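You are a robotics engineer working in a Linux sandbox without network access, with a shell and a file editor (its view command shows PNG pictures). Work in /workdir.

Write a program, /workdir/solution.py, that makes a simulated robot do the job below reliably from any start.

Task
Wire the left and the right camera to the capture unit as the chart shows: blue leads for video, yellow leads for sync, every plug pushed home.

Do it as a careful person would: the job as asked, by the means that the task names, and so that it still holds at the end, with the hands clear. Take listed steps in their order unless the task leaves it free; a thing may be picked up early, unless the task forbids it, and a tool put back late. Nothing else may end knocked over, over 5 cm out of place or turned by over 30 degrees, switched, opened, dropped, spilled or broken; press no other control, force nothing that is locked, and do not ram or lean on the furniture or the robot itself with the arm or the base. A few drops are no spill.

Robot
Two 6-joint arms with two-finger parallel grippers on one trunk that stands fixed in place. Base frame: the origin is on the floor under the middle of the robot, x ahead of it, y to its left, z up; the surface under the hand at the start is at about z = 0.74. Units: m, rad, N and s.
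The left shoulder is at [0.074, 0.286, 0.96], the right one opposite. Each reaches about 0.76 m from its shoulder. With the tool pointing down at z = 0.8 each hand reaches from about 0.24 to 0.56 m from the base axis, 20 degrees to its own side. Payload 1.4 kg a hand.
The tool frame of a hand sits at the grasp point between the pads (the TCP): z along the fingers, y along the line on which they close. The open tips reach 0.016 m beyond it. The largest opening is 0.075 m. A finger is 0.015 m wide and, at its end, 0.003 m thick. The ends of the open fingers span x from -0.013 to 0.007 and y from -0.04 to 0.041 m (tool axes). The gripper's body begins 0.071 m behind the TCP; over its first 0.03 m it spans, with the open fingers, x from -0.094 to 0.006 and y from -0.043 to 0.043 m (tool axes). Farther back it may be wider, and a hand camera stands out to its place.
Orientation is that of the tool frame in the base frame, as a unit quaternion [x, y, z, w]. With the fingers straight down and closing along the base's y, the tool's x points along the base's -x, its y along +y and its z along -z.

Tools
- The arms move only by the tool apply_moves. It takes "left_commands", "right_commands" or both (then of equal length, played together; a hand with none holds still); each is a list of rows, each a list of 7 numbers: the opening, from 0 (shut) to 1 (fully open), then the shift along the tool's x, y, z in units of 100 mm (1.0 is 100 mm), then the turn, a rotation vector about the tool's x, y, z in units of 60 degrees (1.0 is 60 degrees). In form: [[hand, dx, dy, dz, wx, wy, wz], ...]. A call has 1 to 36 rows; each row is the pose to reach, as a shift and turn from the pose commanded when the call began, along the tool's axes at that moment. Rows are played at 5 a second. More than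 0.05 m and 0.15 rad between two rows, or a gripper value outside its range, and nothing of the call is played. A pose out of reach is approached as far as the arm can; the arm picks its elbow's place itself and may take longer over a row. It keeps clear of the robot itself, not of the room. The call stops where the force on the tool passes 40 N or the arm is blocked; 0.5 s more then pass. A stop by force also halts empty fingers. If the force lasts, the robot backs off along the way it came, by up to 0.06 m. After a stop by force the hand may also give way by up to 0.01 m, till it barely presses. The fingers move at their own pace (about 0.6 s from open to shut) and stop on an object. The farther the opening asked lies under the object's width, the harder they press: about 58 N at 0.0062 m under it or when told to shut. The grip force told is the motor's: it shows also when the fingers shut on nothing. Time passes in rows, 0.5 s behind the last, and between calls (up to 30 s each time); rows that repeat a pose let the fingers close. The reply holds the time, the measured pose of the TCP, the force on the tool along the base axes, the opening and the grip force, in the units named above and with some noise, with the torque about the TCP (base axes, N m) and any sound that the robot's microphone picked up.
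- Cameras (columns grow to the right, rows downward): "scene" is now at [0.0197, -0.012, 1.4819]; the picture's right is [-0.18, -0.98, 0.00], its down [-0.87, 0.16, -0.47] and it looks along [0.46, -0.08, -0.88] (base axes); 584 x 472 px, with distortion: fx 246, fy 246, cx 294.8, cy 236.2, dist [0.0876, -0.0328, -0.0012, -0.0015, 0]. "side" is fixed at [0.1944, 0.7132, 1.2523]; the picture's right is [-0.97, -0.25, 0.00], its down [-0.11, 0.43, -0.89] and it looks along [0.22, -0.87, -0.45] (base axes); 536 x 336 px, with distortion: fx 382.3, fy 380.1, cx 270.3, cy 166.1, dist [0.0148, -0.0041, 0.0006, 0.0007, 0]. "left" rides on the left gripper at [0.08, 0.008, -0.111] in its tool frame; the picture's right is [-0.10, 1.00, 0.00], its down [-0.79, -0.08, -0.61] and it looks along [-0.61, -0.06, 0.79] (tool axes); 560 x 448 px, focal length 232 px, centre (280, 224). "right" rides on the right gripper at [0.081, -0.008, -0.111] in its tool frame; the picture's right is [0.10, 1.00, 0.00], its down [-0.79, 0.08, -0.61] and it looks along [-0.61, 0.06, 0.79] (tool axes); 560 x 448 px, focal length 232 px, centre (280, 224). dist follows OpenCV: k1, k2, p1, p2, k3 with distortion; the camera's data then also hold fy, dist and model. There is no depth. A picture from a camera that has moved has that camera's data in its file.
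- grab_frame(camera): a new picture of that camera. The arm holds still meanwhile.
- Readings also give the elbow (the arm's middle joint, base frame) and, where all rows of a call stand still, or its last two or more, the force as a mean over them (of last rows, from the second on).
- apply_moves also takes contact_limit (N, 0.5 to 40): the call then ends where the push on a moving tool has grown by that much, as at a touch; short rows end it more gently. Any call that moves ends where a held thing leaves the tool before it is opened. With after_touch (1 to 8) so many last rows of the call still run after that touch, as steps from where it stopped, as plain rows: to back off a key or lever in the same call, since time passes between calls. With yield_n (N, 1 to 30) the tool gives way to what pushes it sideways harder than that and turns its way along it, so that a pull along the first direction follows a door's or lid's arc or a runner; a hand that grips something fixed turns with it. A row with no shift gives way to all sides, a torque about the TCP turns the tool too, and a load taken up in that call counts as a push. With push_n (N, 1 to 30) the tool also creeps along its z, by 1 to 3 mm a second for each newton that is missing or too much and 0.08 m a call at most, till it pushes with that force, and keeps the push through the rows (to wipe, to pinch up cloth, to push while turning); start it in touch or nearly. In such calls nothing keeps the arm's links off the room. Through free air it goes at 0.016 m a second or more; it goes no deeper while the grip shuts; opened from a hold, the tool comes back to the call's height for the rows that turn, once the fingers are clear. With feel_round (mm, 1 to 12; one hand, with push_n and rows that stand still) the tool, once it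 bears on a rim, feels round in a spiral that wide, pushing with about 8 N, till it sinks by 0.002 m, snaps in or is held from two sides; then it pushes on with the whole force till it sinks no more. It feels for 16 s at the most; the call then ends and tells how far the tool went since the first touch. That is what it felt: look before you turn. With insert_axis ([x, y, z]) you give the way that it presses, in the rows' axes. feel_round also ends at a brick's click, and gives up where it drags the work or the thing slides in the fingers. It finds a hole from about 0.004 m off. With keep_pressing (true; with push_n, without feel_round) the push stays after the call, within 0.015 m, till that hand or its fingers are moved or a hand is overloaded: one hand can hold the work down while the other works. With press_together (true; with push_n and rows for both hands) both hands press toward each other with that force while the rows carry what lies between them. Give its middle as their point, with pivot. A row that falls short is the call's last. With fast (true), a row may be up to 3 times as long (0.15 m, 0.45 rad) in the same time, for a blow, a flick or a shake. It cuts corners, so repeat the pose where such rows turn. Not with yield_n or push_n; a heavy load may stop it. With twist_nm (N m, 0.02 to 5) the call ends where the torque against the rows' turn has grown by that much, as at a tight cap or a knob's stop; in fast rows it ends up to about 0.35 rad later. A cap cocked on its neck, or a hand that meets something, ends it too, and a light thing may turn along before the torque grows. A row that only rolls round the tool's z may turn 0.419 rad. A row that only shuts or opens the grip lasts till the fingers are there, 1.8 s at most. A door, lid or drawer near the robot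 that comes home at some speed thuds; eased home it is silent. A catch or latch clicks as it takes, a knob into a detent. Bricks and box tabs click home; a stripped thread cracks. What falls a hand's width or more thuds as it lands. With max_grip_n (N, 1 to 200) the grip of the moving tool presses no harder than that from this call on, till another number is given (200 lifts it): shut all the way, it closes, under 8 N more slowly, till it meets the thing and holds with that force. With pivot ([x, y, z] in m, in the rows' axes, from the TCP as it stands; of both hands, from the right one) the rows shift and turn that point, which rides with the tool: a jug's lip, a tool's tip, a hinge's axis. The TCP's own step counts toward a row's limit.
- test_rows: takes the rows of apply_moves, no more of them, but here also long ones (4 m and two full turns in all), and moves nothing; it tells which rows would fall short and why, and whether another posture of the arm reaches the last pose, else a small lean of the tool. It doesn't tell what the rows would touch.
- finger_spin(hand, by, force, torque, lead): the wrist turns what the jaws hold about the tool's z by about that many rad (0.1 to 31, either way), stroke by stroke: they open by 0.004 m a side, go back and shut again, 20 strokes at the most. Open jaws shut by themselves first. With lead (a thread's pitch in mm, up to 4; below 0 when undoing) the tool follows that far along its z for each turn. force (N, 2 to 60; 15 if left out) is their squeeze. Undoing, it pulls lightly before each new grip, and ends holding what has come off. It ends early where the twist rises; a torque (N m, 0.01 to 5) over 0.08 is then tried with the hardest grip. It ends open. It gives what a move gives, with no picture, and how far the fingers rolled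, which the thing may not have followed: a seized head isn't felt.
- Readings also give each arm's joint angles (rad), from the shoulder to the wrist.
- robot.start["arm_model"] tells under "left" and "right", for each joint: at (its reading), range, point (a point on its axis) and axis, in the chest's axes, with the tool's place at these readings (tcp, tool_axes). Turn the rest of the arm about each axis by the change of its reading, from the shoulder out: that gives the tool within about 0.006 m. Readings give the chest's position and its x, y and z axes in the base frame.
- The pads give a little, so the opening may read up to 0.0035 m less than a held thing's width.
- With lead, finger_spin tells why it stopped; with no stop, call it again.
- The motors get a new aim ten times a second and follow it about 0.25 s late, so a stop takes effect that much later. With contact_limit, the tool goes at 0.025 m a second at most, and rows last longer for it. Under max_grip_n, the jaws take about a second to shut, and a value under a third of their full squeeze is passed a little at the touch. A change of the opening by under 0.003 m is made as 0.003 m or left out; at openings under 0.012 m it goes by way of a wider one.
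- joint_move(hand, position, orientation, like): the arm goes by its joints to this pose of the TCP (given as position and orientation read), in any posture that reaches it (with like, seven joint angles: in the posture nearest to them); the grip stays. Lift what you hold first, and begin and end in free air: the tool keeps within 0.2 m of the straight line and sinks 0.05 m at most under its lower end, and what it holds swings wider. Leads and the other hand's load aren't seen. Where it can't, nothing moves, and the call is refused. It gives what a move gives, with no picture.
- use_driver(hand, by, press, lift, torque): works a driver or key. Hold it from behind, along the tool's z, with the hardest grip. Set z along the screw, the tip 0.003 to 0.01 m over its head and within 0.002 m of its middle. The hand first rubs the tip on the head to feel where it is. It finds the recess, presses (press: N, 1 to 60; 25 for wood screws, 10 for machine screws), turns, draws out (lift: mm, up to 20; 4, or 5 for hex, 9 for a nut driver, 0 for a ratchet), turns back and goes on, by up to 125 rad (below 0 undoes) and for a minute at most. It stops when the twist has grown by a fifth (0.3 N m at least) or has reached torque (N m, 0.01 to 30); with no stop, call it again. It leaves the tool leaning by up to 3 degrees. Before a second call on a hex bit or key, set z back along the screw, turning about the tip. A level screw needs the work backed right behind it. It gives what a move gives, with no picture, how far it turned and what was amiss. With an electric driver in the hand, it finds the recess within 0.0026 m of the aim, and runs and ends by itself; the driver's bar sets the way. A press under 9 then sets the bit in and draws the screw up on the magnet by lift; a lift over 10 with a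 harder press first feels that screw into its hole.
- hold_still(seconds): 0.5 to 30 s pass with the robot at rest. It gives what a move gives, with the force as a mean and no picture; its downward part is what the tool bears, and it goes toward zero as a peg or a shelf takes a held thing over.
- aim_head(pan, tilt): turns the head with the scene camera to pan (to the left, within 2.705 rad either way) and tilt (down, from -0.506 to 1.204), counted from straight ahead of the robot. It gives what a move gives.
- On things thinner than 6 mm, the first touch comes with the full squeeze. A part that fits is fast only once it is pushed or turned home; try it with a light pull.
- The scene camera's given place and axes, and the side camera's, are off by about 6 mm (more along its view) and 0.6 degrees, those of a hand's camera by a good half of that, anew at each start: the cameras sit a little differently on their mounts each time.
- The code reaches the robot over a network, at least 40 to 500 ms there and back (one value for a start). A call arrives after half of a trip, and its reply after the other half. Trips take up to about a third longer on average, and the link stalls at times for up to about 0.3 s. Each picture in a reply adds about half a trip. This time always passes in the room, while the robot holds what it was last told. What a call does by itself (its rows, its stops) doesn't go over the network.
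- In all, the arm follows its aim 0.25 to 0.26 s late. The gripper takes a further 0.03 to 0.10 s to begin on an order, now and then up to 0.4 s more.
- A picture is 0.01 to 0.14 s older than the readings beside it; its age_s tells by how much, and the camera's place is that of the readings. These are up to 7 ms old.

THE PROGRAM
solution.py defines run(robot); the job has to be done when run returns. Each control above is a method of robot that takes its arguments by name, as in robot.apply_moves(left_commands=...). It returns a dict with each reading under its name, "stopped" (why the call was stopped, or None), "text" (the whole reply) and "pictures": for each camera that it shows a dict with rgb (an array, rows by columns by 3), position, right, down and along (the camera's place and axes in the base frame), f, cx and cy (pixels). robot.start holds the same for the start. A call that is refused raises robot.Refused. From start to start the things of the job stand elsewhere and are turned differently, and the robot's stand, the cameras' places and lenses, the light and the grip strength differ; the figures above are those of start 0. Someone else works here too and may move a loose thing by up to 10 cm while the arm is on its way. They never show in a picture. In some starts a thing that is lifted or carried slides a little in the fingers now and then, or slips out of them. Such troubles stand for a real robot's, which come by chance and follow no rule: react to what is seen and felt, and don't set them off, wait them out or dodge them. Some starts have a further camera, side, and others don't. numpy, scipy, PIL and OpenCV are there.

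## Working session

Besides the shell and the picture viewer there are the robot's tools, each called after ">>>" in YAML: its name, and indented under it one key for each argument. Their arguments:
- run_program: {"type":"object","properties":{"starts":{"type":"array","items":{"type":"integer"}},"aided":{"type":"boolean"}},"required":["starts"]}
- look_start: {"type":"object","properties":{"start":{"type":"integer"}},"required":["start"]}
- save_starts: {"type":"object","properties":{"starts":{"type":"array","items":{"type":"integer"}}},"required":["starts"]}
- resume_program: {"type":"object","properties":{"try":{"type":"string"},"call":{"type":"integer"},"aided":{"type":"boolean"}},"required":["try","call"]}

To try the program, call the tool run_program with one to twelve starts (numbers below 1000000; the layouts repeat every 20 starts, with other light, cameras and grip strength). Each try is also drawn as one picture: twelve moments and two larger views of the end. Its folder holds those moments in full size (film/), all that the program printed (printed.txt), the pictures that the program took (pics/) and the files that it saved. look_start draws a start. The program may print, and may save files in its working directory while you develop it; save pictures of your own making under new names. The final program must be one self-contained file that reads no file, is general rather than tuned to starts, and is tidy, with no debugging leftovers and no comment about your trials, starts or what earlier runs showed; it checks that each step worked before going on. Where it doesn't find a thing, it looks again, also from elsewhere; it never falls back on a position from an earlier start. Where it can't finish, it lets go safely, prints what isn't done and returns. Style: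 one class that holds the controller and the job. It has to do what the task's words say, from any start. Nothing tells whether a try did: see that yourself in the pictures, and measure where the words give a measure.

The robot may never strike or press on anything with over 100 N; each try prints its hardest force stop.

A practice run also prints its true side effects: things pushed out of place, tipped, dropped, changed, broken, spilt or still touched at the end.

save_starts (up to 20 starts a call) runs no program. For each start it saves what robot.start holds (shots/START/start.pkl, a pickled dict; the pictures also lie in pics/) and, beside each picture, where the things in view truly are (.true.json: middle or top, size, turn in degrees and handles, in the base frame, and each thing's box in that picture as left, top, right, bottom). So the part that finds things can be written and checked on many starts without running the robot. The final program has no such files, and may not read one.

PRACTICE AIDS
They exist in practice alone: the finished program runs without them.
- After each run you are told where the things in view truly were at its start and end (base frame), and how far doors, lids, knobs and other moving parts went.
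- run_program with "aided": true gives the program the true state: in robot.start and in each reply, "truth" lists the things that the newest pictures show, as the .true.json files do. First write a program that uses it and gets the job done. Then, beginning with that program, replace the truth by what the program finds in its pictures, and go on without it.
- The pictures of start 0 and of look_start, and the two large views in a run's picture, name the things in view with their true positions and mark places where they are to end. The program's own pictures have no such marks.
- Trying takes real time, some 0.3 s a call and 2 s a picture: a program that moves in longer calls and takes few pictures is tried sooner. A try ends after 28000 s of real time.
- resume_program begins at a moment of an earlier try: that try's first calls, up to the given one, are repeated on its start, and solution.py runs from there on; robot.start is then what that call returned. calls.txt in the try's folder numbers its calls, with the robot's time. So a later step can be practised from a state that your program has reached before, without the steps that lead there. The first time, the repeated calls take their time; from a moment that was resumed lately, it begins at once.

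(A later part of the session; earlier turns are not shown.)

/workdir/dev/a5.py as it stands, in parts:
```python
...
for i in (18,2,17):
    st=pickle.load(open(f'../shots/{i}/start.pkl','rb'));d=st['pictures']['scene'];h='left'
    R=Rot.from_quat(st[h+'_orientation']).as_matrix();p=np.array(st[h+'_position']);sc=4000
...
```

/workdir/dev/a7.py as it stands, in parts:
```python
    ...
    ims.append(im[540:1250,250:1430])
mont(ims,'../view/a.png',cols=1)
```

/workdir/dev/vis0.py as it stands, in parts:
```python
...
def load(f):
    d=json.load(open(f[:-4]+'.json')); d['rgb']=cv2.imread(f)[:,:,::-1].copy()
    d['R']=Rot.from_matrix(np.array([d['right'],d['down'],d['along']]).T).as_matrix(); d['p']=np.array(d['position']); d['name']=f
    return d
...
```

View /workdir/view/a.png

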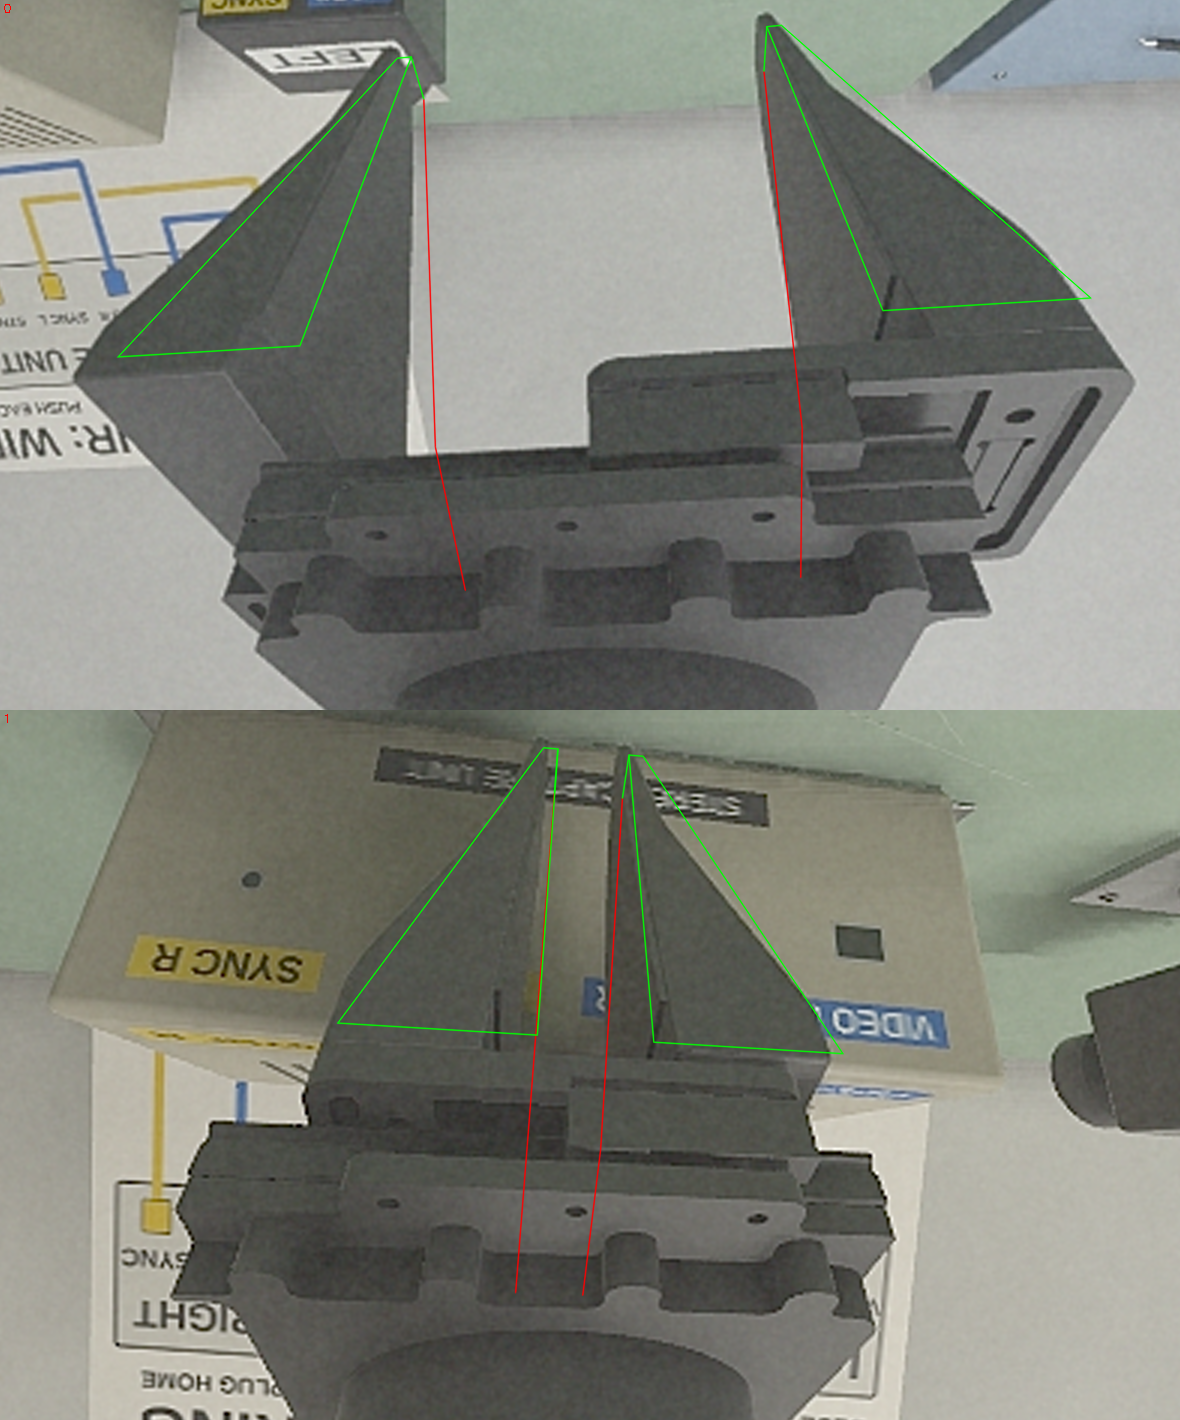

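```bash
cd /workdir; mkdir -p src; cat > src/p1_geometry.py <<'E'
"""Wire a stereo pair of cameras to its capture unit with four patch leads.

All seeing is done with the two hand cameras. The rig (unit and cameras) is the
reference: every picture that shows it also calibrates the arm that took it.
The joints are soft and sticky, so moves and pushes are planned joint by joint.
"""
from types import SimpleNamespace as Record

import cv2
import numpy as np

X, Y, Z = np.eye(3)
HANDS = ("left", "right")
SIDE = {"left": 1, "right": -1}
TABLE = 0.74
FULL_OPENING = 0.075


# ---------------------------------------------------------------- geometry

def rotation(vector):
    return cv2.Rodrigues(np.asarray(vector, float))[0]


def rotation_vector(matrix):
    axis = np.array([matrix[2, 1] - matrix[1, 2], matrix[0, 2] - matrix[2, 0],
                     matrix[1, 0] - matrix[0, 1]]) / 2
    sine = np.linalg.norm(axis)
    return axis * np.arctan2(sine, (np.trace(matrix) - 1) / 2) / max(sine, 1e-12)


def frame(place=(0, 0, 0), axes=np.eye(3)):
    pose = np.eye(4)
    pose[:3, :3], pose[:3, 3] = axes, place
    return pose


def squared_up(axes):
    u, _, vt = np.linalg.svd(axes)
    return u @ vt


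def quaternion_axes(quaternion):
    vector, w = np.array(quaternion[:3], float), quaternion[3]
    sine = np.linalg.norm(vector)
    return rotation(vector * 2 * np.arctan2(sine, w) / max(sine, 1e-12))


def twist(step):
    """The pose that a small shift and rotation vector lead to."""
    return frame(step[:3], rotation(step[3:]))


def untwist(pose):
    return np.r_[pose[:3, 3], rotation_vector(pose[:3, :3])]


def inverse(pose):
    return frame(-pose[:3, :3].T @ pose[:3, 3], pose[:3, :3].T)


def carry(pose, points):
    return np.asarray(points) @ pose[:3, :3].T + pose[:3, 3]


def shifted(pose, shift):
    return frame(pose[:3, 3] + shift, pose[:3, :3])


def pose_gap(start, end):
    """Shift and rotation vector from one pose to another, in the outer axes."""
    return np.r_[end[:3, 3] - start[:3, 3], rotation_vector(end[:3, :3] @ start[:3, :3].T)]


def heading(pose):
    return np.arctan2(pose[1, 0], pose[0, 0])


def wrapped(angle):
    return (angle + np.pi) % (2 * np.pi) - np.pi


def level_pose(place, yaw):
    return frame(place, rotation(Z * yaw))


def hand_pose(place, yaw, lean):
    """A tool pose whose fingers point down, leaning forward toward yaw."""
    return frame(place, rotation(Z * yaw) @ rotation(-Y * lean) @ np.diag([-1.0, 1.0, -1.0]))


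def spread(shift, degrees):
    """Covariance of a pose from its uncertainty in metres and in degrees."""
    return np.diag(np.r_[np.ones(3) * shift, np.radians(np.ones(3) * degrees)] ** 2)


# ---------------------------------------------------------------- one arm

MOVING_JOINTS = [0, 1, 3, 4, 5, 6]
STIFFNESS = np.array([80.0, 80.0, 80.0, 10.0, 10.0, 10.0])   # N m / rad
STICTION = np.array([9, 28, 20, 26, 17, 16]) / 1000          # rad that a joint trails
BACKLASH = np.array([3.0, 1.5, 0.0, 0.0, 3.0, 1.7]) / 1000
# What is calibrated: joint zeros, sag, the arm's base and the camera's mount.
CALIBRATION_SPREAD = np.r_[[0.035] * 6, [0.04] * 3, [0.012] * 3, [0.025] * 3,
                           [0.004] * 3, [0.008] * 3]


def nominal_mount(hand):
    along = np.array([-0.6092, -0.0595 * SIDE[hand], 0.7908])
    right = np.array([-0.0975 * SIDE[hand], 0.9952, 0.0])
    return frame((0.080, 0.008 * SIDE[hand], -0.111),
                 squared_up(np.column_stack([right, np.cross(along, right), along])))


def new_arm(start, hand):
    model = start["arm_model"][hand]
    chest = np.array(start["chest position"])
    axes = np.array(model["axis"])[MOVING_JOINTS]
    return Record(
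        hand=hand, zero=np.array(model["at"])[MOVING_JOINTS],
        limits=np.array(model["range"])[MOVING_JOINTS],
        points=np.array(model["point"])[MOVING_JOINTS] + chest,
        axes=axes / np.linalg.norm(axes, axis=1)[:, None],
        tool=frame(model["tcp"] + chest, squared_up(np.array(model["tool_axes"]).T)),
        calibration=np.zeros(len(CALIBRATION_SPREAD)), covariance=np.diag(CALIBRATION_SPREAD ** 2),
        mount=nominal_mount(hand), slack=np.zeros(6), opening=1.0, q=None, aim=None,
        stiction=STICTION.copy())


def forward(arm, q):
    """The tool's pose by the motors, and its Jacobian."""
    pose, axes, points = np.eye(4), np.empty((6, 3)), np.empty((6, 3))
    for i, angle in enumerate(q - arm.zero):
        axes[i], points[i] = pose[:3, :3] @ arm.axes[i], carry(pose, arm.points[i])
        turn = rotation(arm.axes[i] * angle)
        pose = pose @ frame(arm.points[i] - turn @ arm.points[i], turn)
    pose = pose @ arm.tool
    return pose, np.vstack([np.cross(axes, pose[:3, 3] - points).T, axes.T])


def camera_pose(arm, q, calibration=None):
    """Where the hand's camera truly is at these joint angles."""
    c = arm.calibration if calibration is None else calibration
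    q = q + c[:6]
    q[1:4] += c[6:9] * forward(arm, q)[1][2, 1:4]
    base = frame(arm.points[0]) @ twist(c[9:15]) @ frame(-arm.points[0])
    return base @ forward(arm, q)[0] @ nominal_mount(arm.hand) @ twist(c[15:])


def true_tool(arm, q):
    return camera_pose(arm, q) @ inverse(arm.mount)


def link_angles(arm):
    """The present angles of the links, which lag the motors by the gears' slack."""
    return arm.q - arm.slack


def solve_joints(arm, pose, q):
    """Joint angles near q that truly give this tool pose, or None."""
    q = q.copy()
    for _ in range(40):
        error = pose_gap(true_tool(arm, q), pose)
        if np.abs(error).max() < 3e-5:
            return q
        jacobian = forward(arm, q)[1]
        step = np.linalg.solve(jacobian.T @ jacobian + 1e-5 * np.eye(6), jacobian.T @ error)
        q += step / max(1.0, np.abs(step).max() / 0.3)
    return None


def joint_margin(arm, q):
    if q is None:
        return -1.0
    margin = np.minimum(q - arm.limits[:, 0], arm.limits[:, 1] - q)
    margin[2] = min(margin[2], q[2] - 0.45)  # the elbow stays clearly bent
    return margin.min()


def seed_joints(arm, pose):
    """A usual posture, turned toward this pose."""
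    toward = pose[:3, 3] - arm.points[0]
    q = np.array([np.arctan2(toward[1], toward[0]) * arm.axes[0, 2], 0.4, 2.0, 0.5, np.pi / 2, 0.0])
    q[5] = np.clip(arm.zero[5] + wrapped(heading(pose) - heading(forward(arm, np.r_[q[:3], q[1] + q[2] - 0.9,
        np.pi / 2, arm.zero[5]])[0])) * arm.axes[5, 2], -2.0, 2.0)
    return q


def read_joints(arm, reading):
    """Joint angles, refined with the more finely read pose of the tool."""
    q = np.array(reading[arm.hand + "_joint angles"])[MOVING_JOINTS]
    read = frame(reading[arm.hand + "_position"], quaternion_axes(reading[arm.hand + "_orientation"]))
    pose, jacobian = forward(arm, q)
    weighted = jacobian.T / np.r_[[0.00015] * 3, [0.001] * 3] ** 2
    return q + np.linalg.solve(weighted @ jacobian + np.eye(6) / 0.0008 ** 2, weighted @ pose_gap(pose, read))


def calibration_jacobian(arm, q):
    back = inverse(camera_pose(arm, q))
    return np.array([untwist(back @ camera_pose(arm, q, arm.calibration + 1e-5 * unit)) / 1e-5
                     for unit in np.eye(len(arm.calibration))]).T

E
cat > src/p2_vision.py <<'E'

# ---------------------------------------------------------------- pictures

BLUE, YELLOW, LIGHT, DARK, NOT_GREEN, THIN_LINE = range(6)
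CHANNELS = np.array([[-1, 0, 1], [0.5, 0.5, -1], [1 / 3] * 3, [-1 / 3] * 3, [0.5, -1, 0.5], [1 / 3] * 3], np.float32)
FINGER_TIP = np.array([0.006, 0.0, 0.016])    # the fingers' rear corner, lowest when the hand leans
# A finger's outer edge (thickness, z) and its sloping front edge (x, z).
FINGER_BACK = np.array([[0.003, 0.016], [0.006, 0.0], [0.0245, -0.045], [0.026, -0.062]])
FINGER_FRONT = np.array([[-0.005, 0.016], [-0.056, -0.037]])


def new_view(picture):
    rgb = np.asarray(picture["rgb"], np.float32)[..., :3]
    return Record(rgb=rgb, f=picture["f"], centre=np.array([picture["cx"], picture["cy"]]) - 0.5,
                  channels=np.ascontiguousarray(np.vstack(np.moveaxis(rgb @ CHANNELS.T, 2, 0))),
                  size=np.array(rgb.shape[1::-1]), hidden=np.zeros(rgb.shape[:2], np.uint8), pose=None)


def project(view, points):
    """Pixels of points given in the camera's frame."""
    return points[..., :2] / np.maximum(points[..., 2:], 1e-3) * view.f + view.centre


def pixels(view, points):
    return project(view, carry(inverse(view.pose), points))


def sample(image, uv, interpolation=cv2.INTER_LINEAR):
    uv = np.clip(uv, -10, 30000).astype(np.float32)
    return cv2.remap(image, uv[..., 0], uv[..., 1], interpolation)


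def in_sight(view, uv, border=5):
    inside = ((uv >= border) & (uv < view.size - 1 - border)).all(-1)
    spot = np.where(inside[..., None], uv, 0).round().astype(int)
    return inside & (view.hidden[spot[..., 1], spot[..., 0]] == 0)


def fill_hull(mask, uv):
    hull = cv2.convexHull(np.clip(uv * 16, -1e5, 1e5).astype(np.int32))
    cv2.fillConvexPoly(mask, hull, 1, shift=4)


def gripper_mask(view, mount, width):
    mask = np.zeros_like(view.hidden)
    parts = [[(x, y, z) for x in (0.008, -0.09) for y in (-0.047, 0.047) for z in (-0.057, -0.1)],
             [(x, y, z) for x in (0.0, -0.09) for y in (-0.04, 0.04) for z in (-0.08, -0.17)]]
    for side in (1, -1):
        for ends in zip(FINGER_BACK, FINGER_BACK[1:]):
            parts.append([(x, side * (width / 2 + y), z) for thick, z in ends for x, y in
                          ((FINGER_TIP[0], 0), (FINGER_TIP[0], thick), (z - 0.021, 0), (z - 0.021, thick / 3))])
        parts.append([(x, side * (width / 2 + y), z) for x in (0.007, -0.06) for y in (0, 0.027) for z in (-0.056, -0.072)])
    for part in parts:
        fill_hull(mask, project(view, carry(inverse(mount), part)))
    return mask


def grown(mask, radius):
    return cv2.dilate(mask, cv2.getStructuringElement(cv2.MORPH_ELLIPSE, (2 * radius + 1,) * 2))


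def find_edges(view, uv, normals, channel, reach):
    """How far along each normal the picture's edge lies, and whether there is one."""
    steps = np.arange(-reach - 2.5, reach + 2.51, 0.25)
    profile = 0
    for aside in (-0.7, 0, 0.7):
        spots = uv[:, None] + steps[:, None] * normals[:, None] + aside * normals[:, None, ::-1] * [-1, 1]
        spots = np.clip(spots, 1, view.size - 3)
        spots[..., 1] += view.size[1] * channel[:, None]
        profile = profile + sample(view.channels, spots, cv2.INTER_CUBIC) / 3
    k = np.arange(-10, 11) * 0.25
    step_kernel = k * np.exp(-k ** 2)
    line_kernel = (1 - 2 * k ** 2) * np.exp(-k ** 2)
    windows = np.lib.stride_tricks.sliding_window_view(profile, len(k), axis=1)
    answer = np.where(channel[:, None] == THIN_LINE, windows @ (2 * line_kernel / np.abs(line_kernel).sum()),
                      windows @ (2 * step_kernel / np.abs(step_kernel).sum()))
    steps = steps[11:-11]
    before, middle, after = answer[:, :-2], answer[:, 1:-1], answer[:, 2:]
    peaks = (middle >= before) & (middle > after)
    best = np.arange(len(uv)), (peaks * middle * np.exp(-0.5 * (steps / reach) ** 2)).argmax(1)
    a, b, c = before[best], middle[best], after[best]
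    return steps[best[1]] + 0.125 * (a - c) / np.minimum(a - 2 * b + c, -1e-6), peaks[best] & (b > 5)


def fit_outline(view, outline, guess, covariance, reaches, start=np.zeros(6)):
    """Move a model, posed in the camera's frame, onto the picture's edges.

    outline(pose) gives its edge points, their inward normals in the picture and their channels.
    """
    prior, step = np.linalg.inv(covariance), start.copy()
    fit = Record(pose=guess, step=step, information=np.zeros((6, 6)), hits=0, share=0.0)
    for reach in reaches:
        pose = guess @ twist(step)
        points, normals, channel = outline(pose)
        seen = carry(pose, points)
        uv = project(view, seen)
        keep = in_sight(view, uv) & (seen[:, 2] > 0.02)
        if keep.sum() < 8:
            return fit
        points, normals, channel, seen, uv = points[keep], normals[keep], channel[keep], seen[keep], uv[keep]
        offset, found = find_edges(view, uv, normals, channel, reach)
        pull = np.c_[normals, -(normals * seen[:, :2]).sum(1) / seen[:, 2]] * view.f / seen[:, 2:] @ pose[:3, :3]
        jacobian = np.c_[pull, np.cross(points, pull)]
        change = np.zeros(6)
        for tolerance in reach * np.array([1.0, 0.5, 0.3, 0.2, 0.2]):
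            weighted = jacobian.T * found / (1 + ((offset - jacobian @ change) / tolerance) ** 2) / 0.5 ** 2
            change = np.linalg.solve(weighted @ jacobian + prior, weighted @ offset - prior @ step)
        step = untwist(twist(step) @ twist(change))
    good = found & (np.abs(offset - jacobian @ change) < 0.6)
    return Record(pose=guess @ twist(step), step=step, information=weighted @ jacobian,
                  hits=int(good.sum()), share=float(good.mean()), uv=uv, good=good)


def edge(start, end, inward, facing, channel, count):
    """Rows of point, direction, inward direction, the face's normal and channel."""
    start, end = np.array(start, float), np.array(end, float)
    points = start + ((np.arange(count) + 0.5) / count)[:, None] * (end - start)
    rest = np.r_[(end - start) / np.linalg.norm(end - start), inward, facing, channel]
    return np.hstack([points, np.tile(rest, (count, 1))])


def rectangle(middle, up, half_width, half_height, channel, long_count, short_count):
    wide, high, facing = Y * half_width, up * half_height, np.cross(up, Y)
    return np.vstack([rows for s in (1, -1) for rows in (
        edge(middle + s * high - 0.85 * wide, middle + s * high + 0.85 * wide, -s * up, facing, channel, long_count),
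        edge(middle + s * wide - 0.7 * high, middle + s * wide + 0.7 * high, -s * Y, facing, channel, short_count))])


def circle(middle, radius, channel):
    out = np.array([np.cos(a) * Y + np.sin(a) * Z for a in np.arange(8) * np.pi / 4])
    return np.hstack([middle + radius * out, np.cross(X, out), -out, np.tile(np.r_[-X, channel], (8, 1))])


def edges_outline(view, edges, placed=np.eye(4)):
    """The outline, for fit_outline, of a table of edges that is placed in the fitted frame."""
    points = carry(placed, edges[:, :3])
    along, inward, facing = (edges[:, k:k + 3] @ placed[:3, :3].T for k in (3, 6, 9))
    channel = edges[:, 12].astype(int)

    def outline(pose):
        sight = inverse(pose)[:3, 3] - points
        front = (sight * facing).sum(1) / np.linalg.norm(sight, axis=1) > np.where(channel >= DARK, 0.05, 0.25)
        uv, ahead, inside = (project(view, carry(pose, points + 1e-4 * way)) for way in (0, along, inward))
        normals = (ahead - uv)[:, ::-1] * [-1, 1]
        normals *= (np.sign((normals * (inside - uv)).sum(1)) / (np.linalg.norm(normals, axis=1) + 1e-12))[:, None]
        return points[front], normals[front], channel[front]
    return outline


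def finger_edges(width):
    rows = []
    for side in (1, -1):
        back = [np.array([FINGER_TIP[0], side * (width / 2 + thick), z]) for thick, z in FINGER_BACK]
        front = [np.array([x, side * width / 2, z]) for x, z in FINGER_FRONT]
        rows += [edge(a, b, -side * Y, X, DARK, n) for a, b, n in zip(back, back[1:], (8, 24))]
        rows.append(edge(front[0], front[0] + 0.7 * (front[1] - front[0]), X - Z, -side * Y, DARK, 24))
    return np.vstack(rows)


# ---------------------------------------------------------------- the rig
# Its frame lies on the table under the middle of the unit's face; x points into the sockets.

VIDEO, SYNC = BLUE, YELLOW
KIND_NAME = {VIDEO: "video", SYNC: "sync"}
UNIT_HEIGHT, CAMERA_HEIGHT, CAMERA_OFFSET = 0.050, 0.055, 0.240


def socket_place(device, hand, kind):
    """The socket for one camera's video or sync, on that camera or on the unit."""
    if device == "unit":
        return np.array([0, (0.052 if kind == VIDEO else -0.052) + 0.026 * SIDE[hand], UNIT_HEIGHT])
    return np.array([0, CAMERA_OFFSET * SIDE[hand] + (0.018 if kind == VIDEO else -0.018), CAMERA_HEIGHT])


def rig_edges():
    rows = [rectangle(Z * (UNIT_HEIGHT - 0.037), Z, 0.055, 0.0055, DARK, 20, 3)]
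    for hand in HANDS:
        for kind in (VIDEO, SYNC):
            unit, camera = socket_place("unit", hand, kind), socket_place("camera", hand, kind)
            rows += [rectangle(unit + Z * 0.021, Z, 0.021, 0.005, kind, 10, 3),
                     rectangle(unit + [0.01856, 0, 0.03545], X, 0.0232, 0.0087, kind, 8, 3),
                     rectangle(camera + Z * 0.0201, Z, 0.01475, 0.0052, kind, 8, 3)]
            if kind == VIDEO:
                rows += [rectangle(unit, Z, 0.00655, 0.0045, DARK, 4, 3),
                         rectangle(camera, Z, 0.0068, 0.0049, THIN_LINE, 4, 3)]
            else:
                rows += [circle(unit, 0.0021, DARK), circle(camera, 0.0025, THIN_LINE)]
        middle = np.array([0, CAMERA_OFFSET * SIDE[hand], CAMERA_HEIGHT])
        rows += [rectangle(middle + [0.0305, 0, 0.0306], X, 0.02825, 0.0116, LIGHT, 10, 5),
                 edge(middle + [0.001, -0.031, -0.0189], middle + [0.001, 0.031, -0.0189], Z, -X, DARK, 14)]
        for s in (1, -1):
            rows += [edge(middle + [0.002, s * 0.0357, -0.015], middle + [0.002, s * 0.0357, 0.026], -s * Y, -s * Y, DARK, 8),
                     edge(middle + [0.004, s * 0.0357, -0.0189], middle + [0.062, s * 0.0357, -0.0189], Z, s * Y, DARK, 10)]
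    return np.vstack(rows)


RIG_EDGES = rig_edges()


def colour_maps(view, blur):
    """How blue and how yellow each pixel is, whatever its brightness."""
    rgb = cv2.GaussianBlur(view.rgb, (0, 0), blur)
    red, green, blue = np.moveaxis(rgb / (rgb.sum(2, keepdims=True) + 45), 2, 0)
    return blue - (red + green) / 2, np.minimum(red, green) - blue


def rig_guesses(view, count):
    """Places of the rig at which its coloured labels best match the picture."""
    blue, yellow = colour_maps(view, 1.2)
    tint = np.clip(blue - cv2.medianBlur(blue, 5) * 0, 0, 0.12) - np.clip(yellow - 0.05, 0, 0.12)
    tint = np.where(view.hidden, 0, tint).astype(np.float32)
    marks, weights = [], []
    for hand in HANDS:
        for kind in (VIDEO, SYNC):
            unit, camera = socket_place("unit", hand, kind), socket_place("camera", hand, kind)
            sign = 1 if kind == VIDEO else -1
            for aside in (-Y, Y):
                marks += [unit + Z * 0.021 + 0.014 * aside, unit + [0.0186, 0, 0.035] + 0.014 * aside,
                          unit + 0.014 * aside, unit + [0.045, 0, 0.035] + 0.014 * aside]
                weights += [sign, sign, -sign, -sign]
            marks += [camera + Z * 0.02, camera]
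            weights += [sign, -sign]
    xs, ys = np.arange(0.38, 0.72, 0.005), np.arange(-0.3, 0.3, 0.006)
    grid = np.stack(np.meshgrid(xs, ys, [TABLE], indexing="ij"), -1).reshape(-1, 3)
    guesses = []
    for yaw in np.radians(np.arange(-30, 31, 2.5)):
        score = sample(tint, pixels(view, grid[:, None] + np.array(marks) @ rotation(Z * yaw).T)) @ weights
        guesses.append((score.max(), level_pose(grid[score.argmax()], yaw)))
    return [pose for _, pose in sorted(guesses, key=lambda guess: -guess[0])[:count]]


def fit_rig(view, rig, covariance, reaches, start=np.zeros(6)):
    """The fit's step is what the rig seems to have moved about the camera."""
    return fit_outline(view, edges_outline(view, RIG_EDGES, inverse(view.pose) @ rig), np.eye(4),
                       covariance, reaches, start)

E
cat src/p1_geometry.py src/p2_vision.py > dev/lib.py
cd dev; cat > a8.py <<'E'
import lib,pickle
from lib import *
from scipy.optimize import least_squares
np.set_printoptions(precision=2,suppress=True,linewidth=200)
V=[]
for i in range(20):
    st=pickle.load(open(f'../shots/{i}/start.pkl','rb'))
    for h in HANDS: V.append((h,new_view(st['pictures'][h])))
def setp(x):
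    lib.FINGER_BACK[0,0]=x[0];lib.FINGER_BACK[1]=x[1:3];lib.FINGER_BACK[2,0]=x[3];lib.FINGER_FRONT[1,0]=x[4];lib.FINGER_FRONT[0,0]=x[5]
x=np.array([.003,.006,0,.0245,-.056,-.005])
for it in range(6):
    setp(x);E=finger_edges(.075);ms=[];S=[]
    for h,v in V:
        f=fit_outline(v,edges_outline(v,E),inverse(nominal_mount(h)),spread(.003,.35),[10,8,5,3,2,2])
        P,n,c=edges_outline(v,E)(f.pose);uv=project(v,carry(f.pose,P));off,ok=find_edges(v,uv,n,c,2.5)
        ms.append((uv+off[:,None]*n,n,ok));S.append(np.r_[f.step[:3]*1000,np.degrees(f.step[3:]),f.share])
    S=np.array(S);print(S.mean(0),S.std(0))
    def res(y):
        setp(y[:6]);E=finger_edges(.075);r=[]
        for (h,v),(q,n,ok),s in zip(V,ms,y[6:].reshape(-1,6)):
            r+=[((project(v,carry(inverse(nominal_mount(h))@twist(s),E[:,:3]))-q)*n).sum(1)[ok],s/np.r_[[.003]*3,[.006]*3]*.3]
        return np.concatenate(r)
    y=least_squares(res,np.r_[x,np.c_[S[:,:3]/1000,np.radians(S[:,3:6])].ravel()],loss='cauchy',f_scale=.4,x_scale=1e-3,max_nfev=4).x;x=y[:6];print(x*1000)
print(S[:12],S[:,6].min())
setp(x)
h,v=V[0];f=fit_outline(v,edges_outline(v,finger_edges(.075)),inverse(nominal_mount(h)),spread(.003,.35),[10,8,5,3,2,2])
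im=cv2.resize(v.rgb[:,:,::-1].astype(np.uint8),None,fx=3,fy=3,interpolation=cv2.INTER_CUBIC);im=(255*(im/255)**.6).astype(np.uint8)
m=cv2.resize(gripper_mask(v,inverse(f.pose),.075),None,fx=3,fy=3,interpolation=cv2.INTER_NEAREST)
cv2.drawContours(im,cv2.findContours(m,cv2.RETR_LIST,cv2.CHAIN_APPROX_NONE)[0],-1,(255,0,0),1)
for u,g in zip(f.uv,f.good): cv2.circle(im,tuple(((u*3+1)*16).astype(int)),20,(0,255,0) if g else (0,0,255),-1,cv2.LINE_AA,4)
cv2.imwrite('../view/a.png',im[540:,250:1430])
E
time python3 a8.py
```

```text
[-0.92  0.12 -4.64  0.03  0.3  -0.03  0.53] [2.72 2.39 3.61 0.27 0.12 0.2  0.05]
[  3.    6.    0.   24.5 -56.   -5. ]
[-0.92  0.12 -4.64  0.03  0.3  -0.03  0.53] [2.72 2.39 3.61 0.27 0.12 0.2  0.05]
[  3.    6.    0.   24.5 -56.   -5. ]
[-0.92  0.12 -4.64  0.03  0.3  -0.03  0.53] [2.72 2.39 3.61 0.27 0.12 0.2  0.05]
[  3.    6.    0.   24.5 -56.   -5. ]
[-0.92  0.12 -4.64  0.03  0.3  -0.03  0.53] [2.72 2.39 3.61 0.27 0.12 0.2  0.05]
[  3.    6.    0.   24.5 -56.   -5. ]
[-0.92  0.12 -4.64  0.03  0.3  -0.03  0.53] [2.72 2.39 3.61 0.27 0.12 0.2  0.05]
[  3.    6.    0.   24.5 -56.   -5. ]
[-0.92  0.12 -4.64  0.03  0.3  -0.03  0.53] [2.72 2.39 3.61 0.27 0.12 0.2  0.05]
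[  3.    6.    0.   24.5 -56.   -5. ]
[[  2.25  -1.77  -4.45  -0.14   0.26   0.2    0.54]
 [ -0.59  -1.96   0.91   0.1    0.49  -0.09   0.49]
 [ -0.78  -2.63  -4.6   -0.15   0.32   0.18   0.53]
 [ -1.81   4.69  -6.17  -0.36   0.59  -0.02   0.36]
 [ -4.    -2.02  -1.06  -0.34   0.4    0.21   0.56]
 [  1.29   0.47  -5.92   0.13   0.45  -0.13   0.55]
 [  0.87  -1.82  -3.88  -0.07   0.51   0.15   0.46]
 [ -3.13  -3.15  -2.48   0.08   0.18  -0.07   0.57]
 [  0.86   1.04  -7.99  -0.36   0.44   0.26   0.46]
 [  2.05  -4.6  -13.1    0.53   0.22  -0.39   0.6 ]
 [  0.97   0.08  -6.66  -0.07   0.32   0.07   0.5 ]
 [  4.19   1.94 -10.97   0.13  -0.03  -0.18   0.51]] 0.35714285714285715
real	0m10.668s
user	0m11.089s
sys	0m0.846s
```

View /workdir/view/a.png

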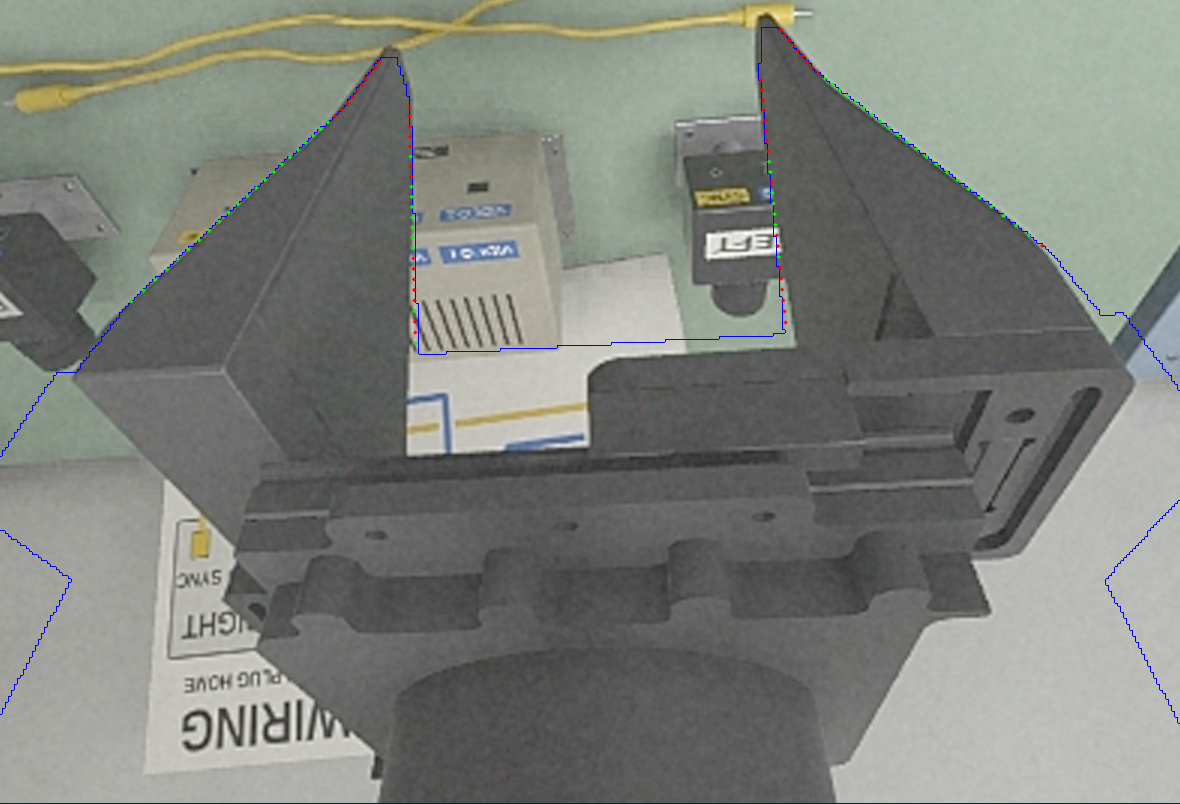

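```bash
cd /workdir; python3 - <<'E'
s=open('src/p2_vision.py').read()
a=s.index("FINGER_TIP =");b=s.index("def new_view")
s=s[:a]+'''FINGER_TIP = np.array([0.006, 0.0, 0.016])    # the fingers' rear corner, lowest when the hand leans
# A finger's outer rear edge and its inner front edge: x, y beyond half the opening, z.
FINGER_BACK = np.array([[6, 2.0, 16], [6, 3.5, 9], [6, 6.0, 0], [6, 24.5, -45], [6, 26.0, -60]]) / 1000
FINGER_FRONT = np.array([[-5, 0.0, 16], [-20, 0.0, 0], [-45, 1.0, -26]]) / 1000


'''+s[b:]
a=s.index("def gripper_mask");b=s.index("def grown")
s=s[:a]+'''def finger_line(line, side, width):
    return (line + Y * width / 2) * [1, side, 1]


def gripper_mask(view, mount, width):
    mask = np.zeros_like(view.hidden)
    parts = [[(x, y, z) for x in (0.004, -0.09) for y in (-0.044, 0.044) for z in (-0.066, -0.09)],
             [(x, y, z) for x in (-0.015, -0.07) for y in (-0.033, 0.033) for z in (-0.08, -0.17)]]
    for side in (1, -1):
        back, front = finger_line(FINGER_BACK, side, width), finger_line(FINGER_FRONT, side, width)
        inner = finger_line(FINGER_BACK * [1, 0, 1], side, width)
        parts += [[*back[:3], *inner[:3], *front[:2]], [*back[2:], *inner[2:], *front[1:]],
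                  finger_line(np.array([(x, y, z) for x in (0.007, -0.05) for y in (-width / 2, 0.026)
                                        for z in (-0.059, -0.066)]), side, width)]
    for part in parts:
        fill_hull(mask, project(view, carry(inverse(mount), part)))
    return mask


'''+s[b:]
a=s.index("def finger_edges");b=s.index("# ---------------------------------------------------------------- the rig")
s=s[:a]+'''def finger_edges(width):
    rows = []
    for side in (1, -1):
        back, front = finger_line(FINGER_BACK, side, width), finger_line(FINGER_FRONT, side, width)
        rows += [edge(a, b, -side * Y, X, DARK, n) for a, b, n in zip(back, back[1:], (4, 6, 20, 10))]
        rows += [edge(a, b, side * Y, X, DARK, 10) for a, b in zip(front, front[1:])]
        rows.append(edge(back[0] - side * 0.0004 * Y, back[0] - side * 0.0012 * Y, -Z, X, DARK, 5))
    return np.vstack(rows)


'''+s[b:]
open('src/p2_vision.py','w').write(s)
E
cat src/p1_geometry.py src/p2_vision.py > dev/lib.py
cd dev; python3 - <<'E'
s=open('a8.py').read()
a=s.index('def setp');b=s.index('print(S[:12]')
s=s[:a]+'''def setp(x):
    lib.FINGER_BACK[:,1]=x[:5];lib.FINGER_FRONT[:,1]=x[5:8];lib.FINGER_BACK[0,2]=x[8];lib.FINGER_BACK[2,2]=x[9];lib.FINGER_BACK[3,2]=x[10]
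x=np.r_[FINGER_BACK[:,1],FINGER_FRONT[:,1],.016,0,-.045];nx=len(x)
for it in range(10):
    setp(x);E=finger_edges(.075);S=[];H=np.eye(nx)/.003**2;b=np.zeros(nx);dE=[]
    for k in range(nx): setp(x+1e-5*np.eye(nx)[k]);dE.append(finger_edges(.075)[:,:3])
    for h,v in V:
        G=inverse(nominal_mount(h));cov=spread(.003,.35)
        f=fit_outline(v,edges_outline(v,E),G,cov,[10,8,5,3,2,2])
        P,n,c=edges_outline(v,E)(f.pose);assert len(P)==len(E);uv=project(v,carry(f.pose,P));off,ok=find_edges(v,uv,n,c,4 if it<4 else 2)
        S.append(np.r_[f.step[:3]*1000,np.degrees(f.step[3:]),f.share])
        A=np.array([((project(v,carry(f.pose,Q))-uv)*n).sum(1)/1e-5 for Q in dE]+[((project(v,carry(f.pose@twist(1e-6*e),P))-uv)*n).sum(1)/1e-6 for e in np.eye(6)]).T
        w=ok/(1+(off/(2 if it<4 else .5))**2)/.25;HH=A.T*w@A;bb=A.T@(w*off);HH[nx:,nx:]+=np.linalg.inv(cov);bb[nx:]-=np.linalg.inv(cov)@f.step
        K=HH[:nx,nx:]@np.linalg.inv(HH[nx:,nx:]);H+=HH[:nx,:nx]-K@HH[nx:,:nx];b+=bb[:nx]-K@bb[nx:]
    S=np.array(S);x=x+np.linalg.solve(H,b)
    if it%3==0: print(S.mean(0),S.std(0));print(x*1000)
'''+s[b:]
open('a8.py','w').write(s)
E
time python3 a8.py
```

```text
[-0.57  0.14 -1.56  0.06  1.51 -0.11  0.42] [2.72 2.37 3.45 0.57 0.36 0.31 0.05]
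[  3.09   4.81   9.03  24.29  24.7    0.08   0.26   1.95  17.71  -9.66 -48.36]
[-1.17  0.14 -0.65  0.05 -0.16  0.02  0.84] [2.7  2.33 3.6  0.41 0.19 0.29 0.03]
[  3.2    4.82   8.11  24.24  24.7    0.12   0.29   2.31  18.06  -9.43 -48.58]
[-0.59  0.13 -0.34  0.03 -0.05 -0.    0.85] [2.67 2.3  3.57 0.24 0.18 0.18 0.03]
[  2.79   4.17   7.64  23.61  23.74   0.02   0.27   2.31  16.5  -10.43 -48.79]
[-0.5   0.12 -0.3   0.03 -0.04 -0.01  0.85] [2.67 2.3  3.57 0.23 0.18 0.18 0.03]
[  2.77   4.14   7.62  23.57  23.73   0.03   0.27   2.32  16.44 -10.48 -48.75]
[[ 2.6  -2.11  0.4   0.12  0.02  0.06  0.89]
 [ 0.06 -2.03  3.8   0.17 -0.19  0.02  0.81]
 [-0.43 -2.55 -0.27 -0.28 -0.18  0.03  0.85]
 [-1.3   4.73 -4.99  0.25  0.11 -0.35  0.8 ]
 [-3.47 -2.33  2.42 -0.11 -0.28  0.    0.8 ]
 [ 1.93  0.39 -2.22  0.11  0.11 -0.09  0.86]
 [ 1.38 -2.04  0.89  0.12  0.45  0.07  0.85]
 [-2.48 -3.12  1.02  0.24 -0.3   0.21  0.88]
 [ 0.89  0.75 -2.55 -0.26  0.04  0.05  0.86]
 [ 2.15 -3.55 -7.12  0.23  0.18  0.38  0.84]
 [ 1.24  0.06 -1.61 -0.01  0.13  0.09  0.89]
 [ 4.75  2.07 -6.81  0.12 -0.23 -0.01  0.91]] 0.7769230769230769
real	0m5.877s
user	0m5.542s
sys	0m0.470s
```

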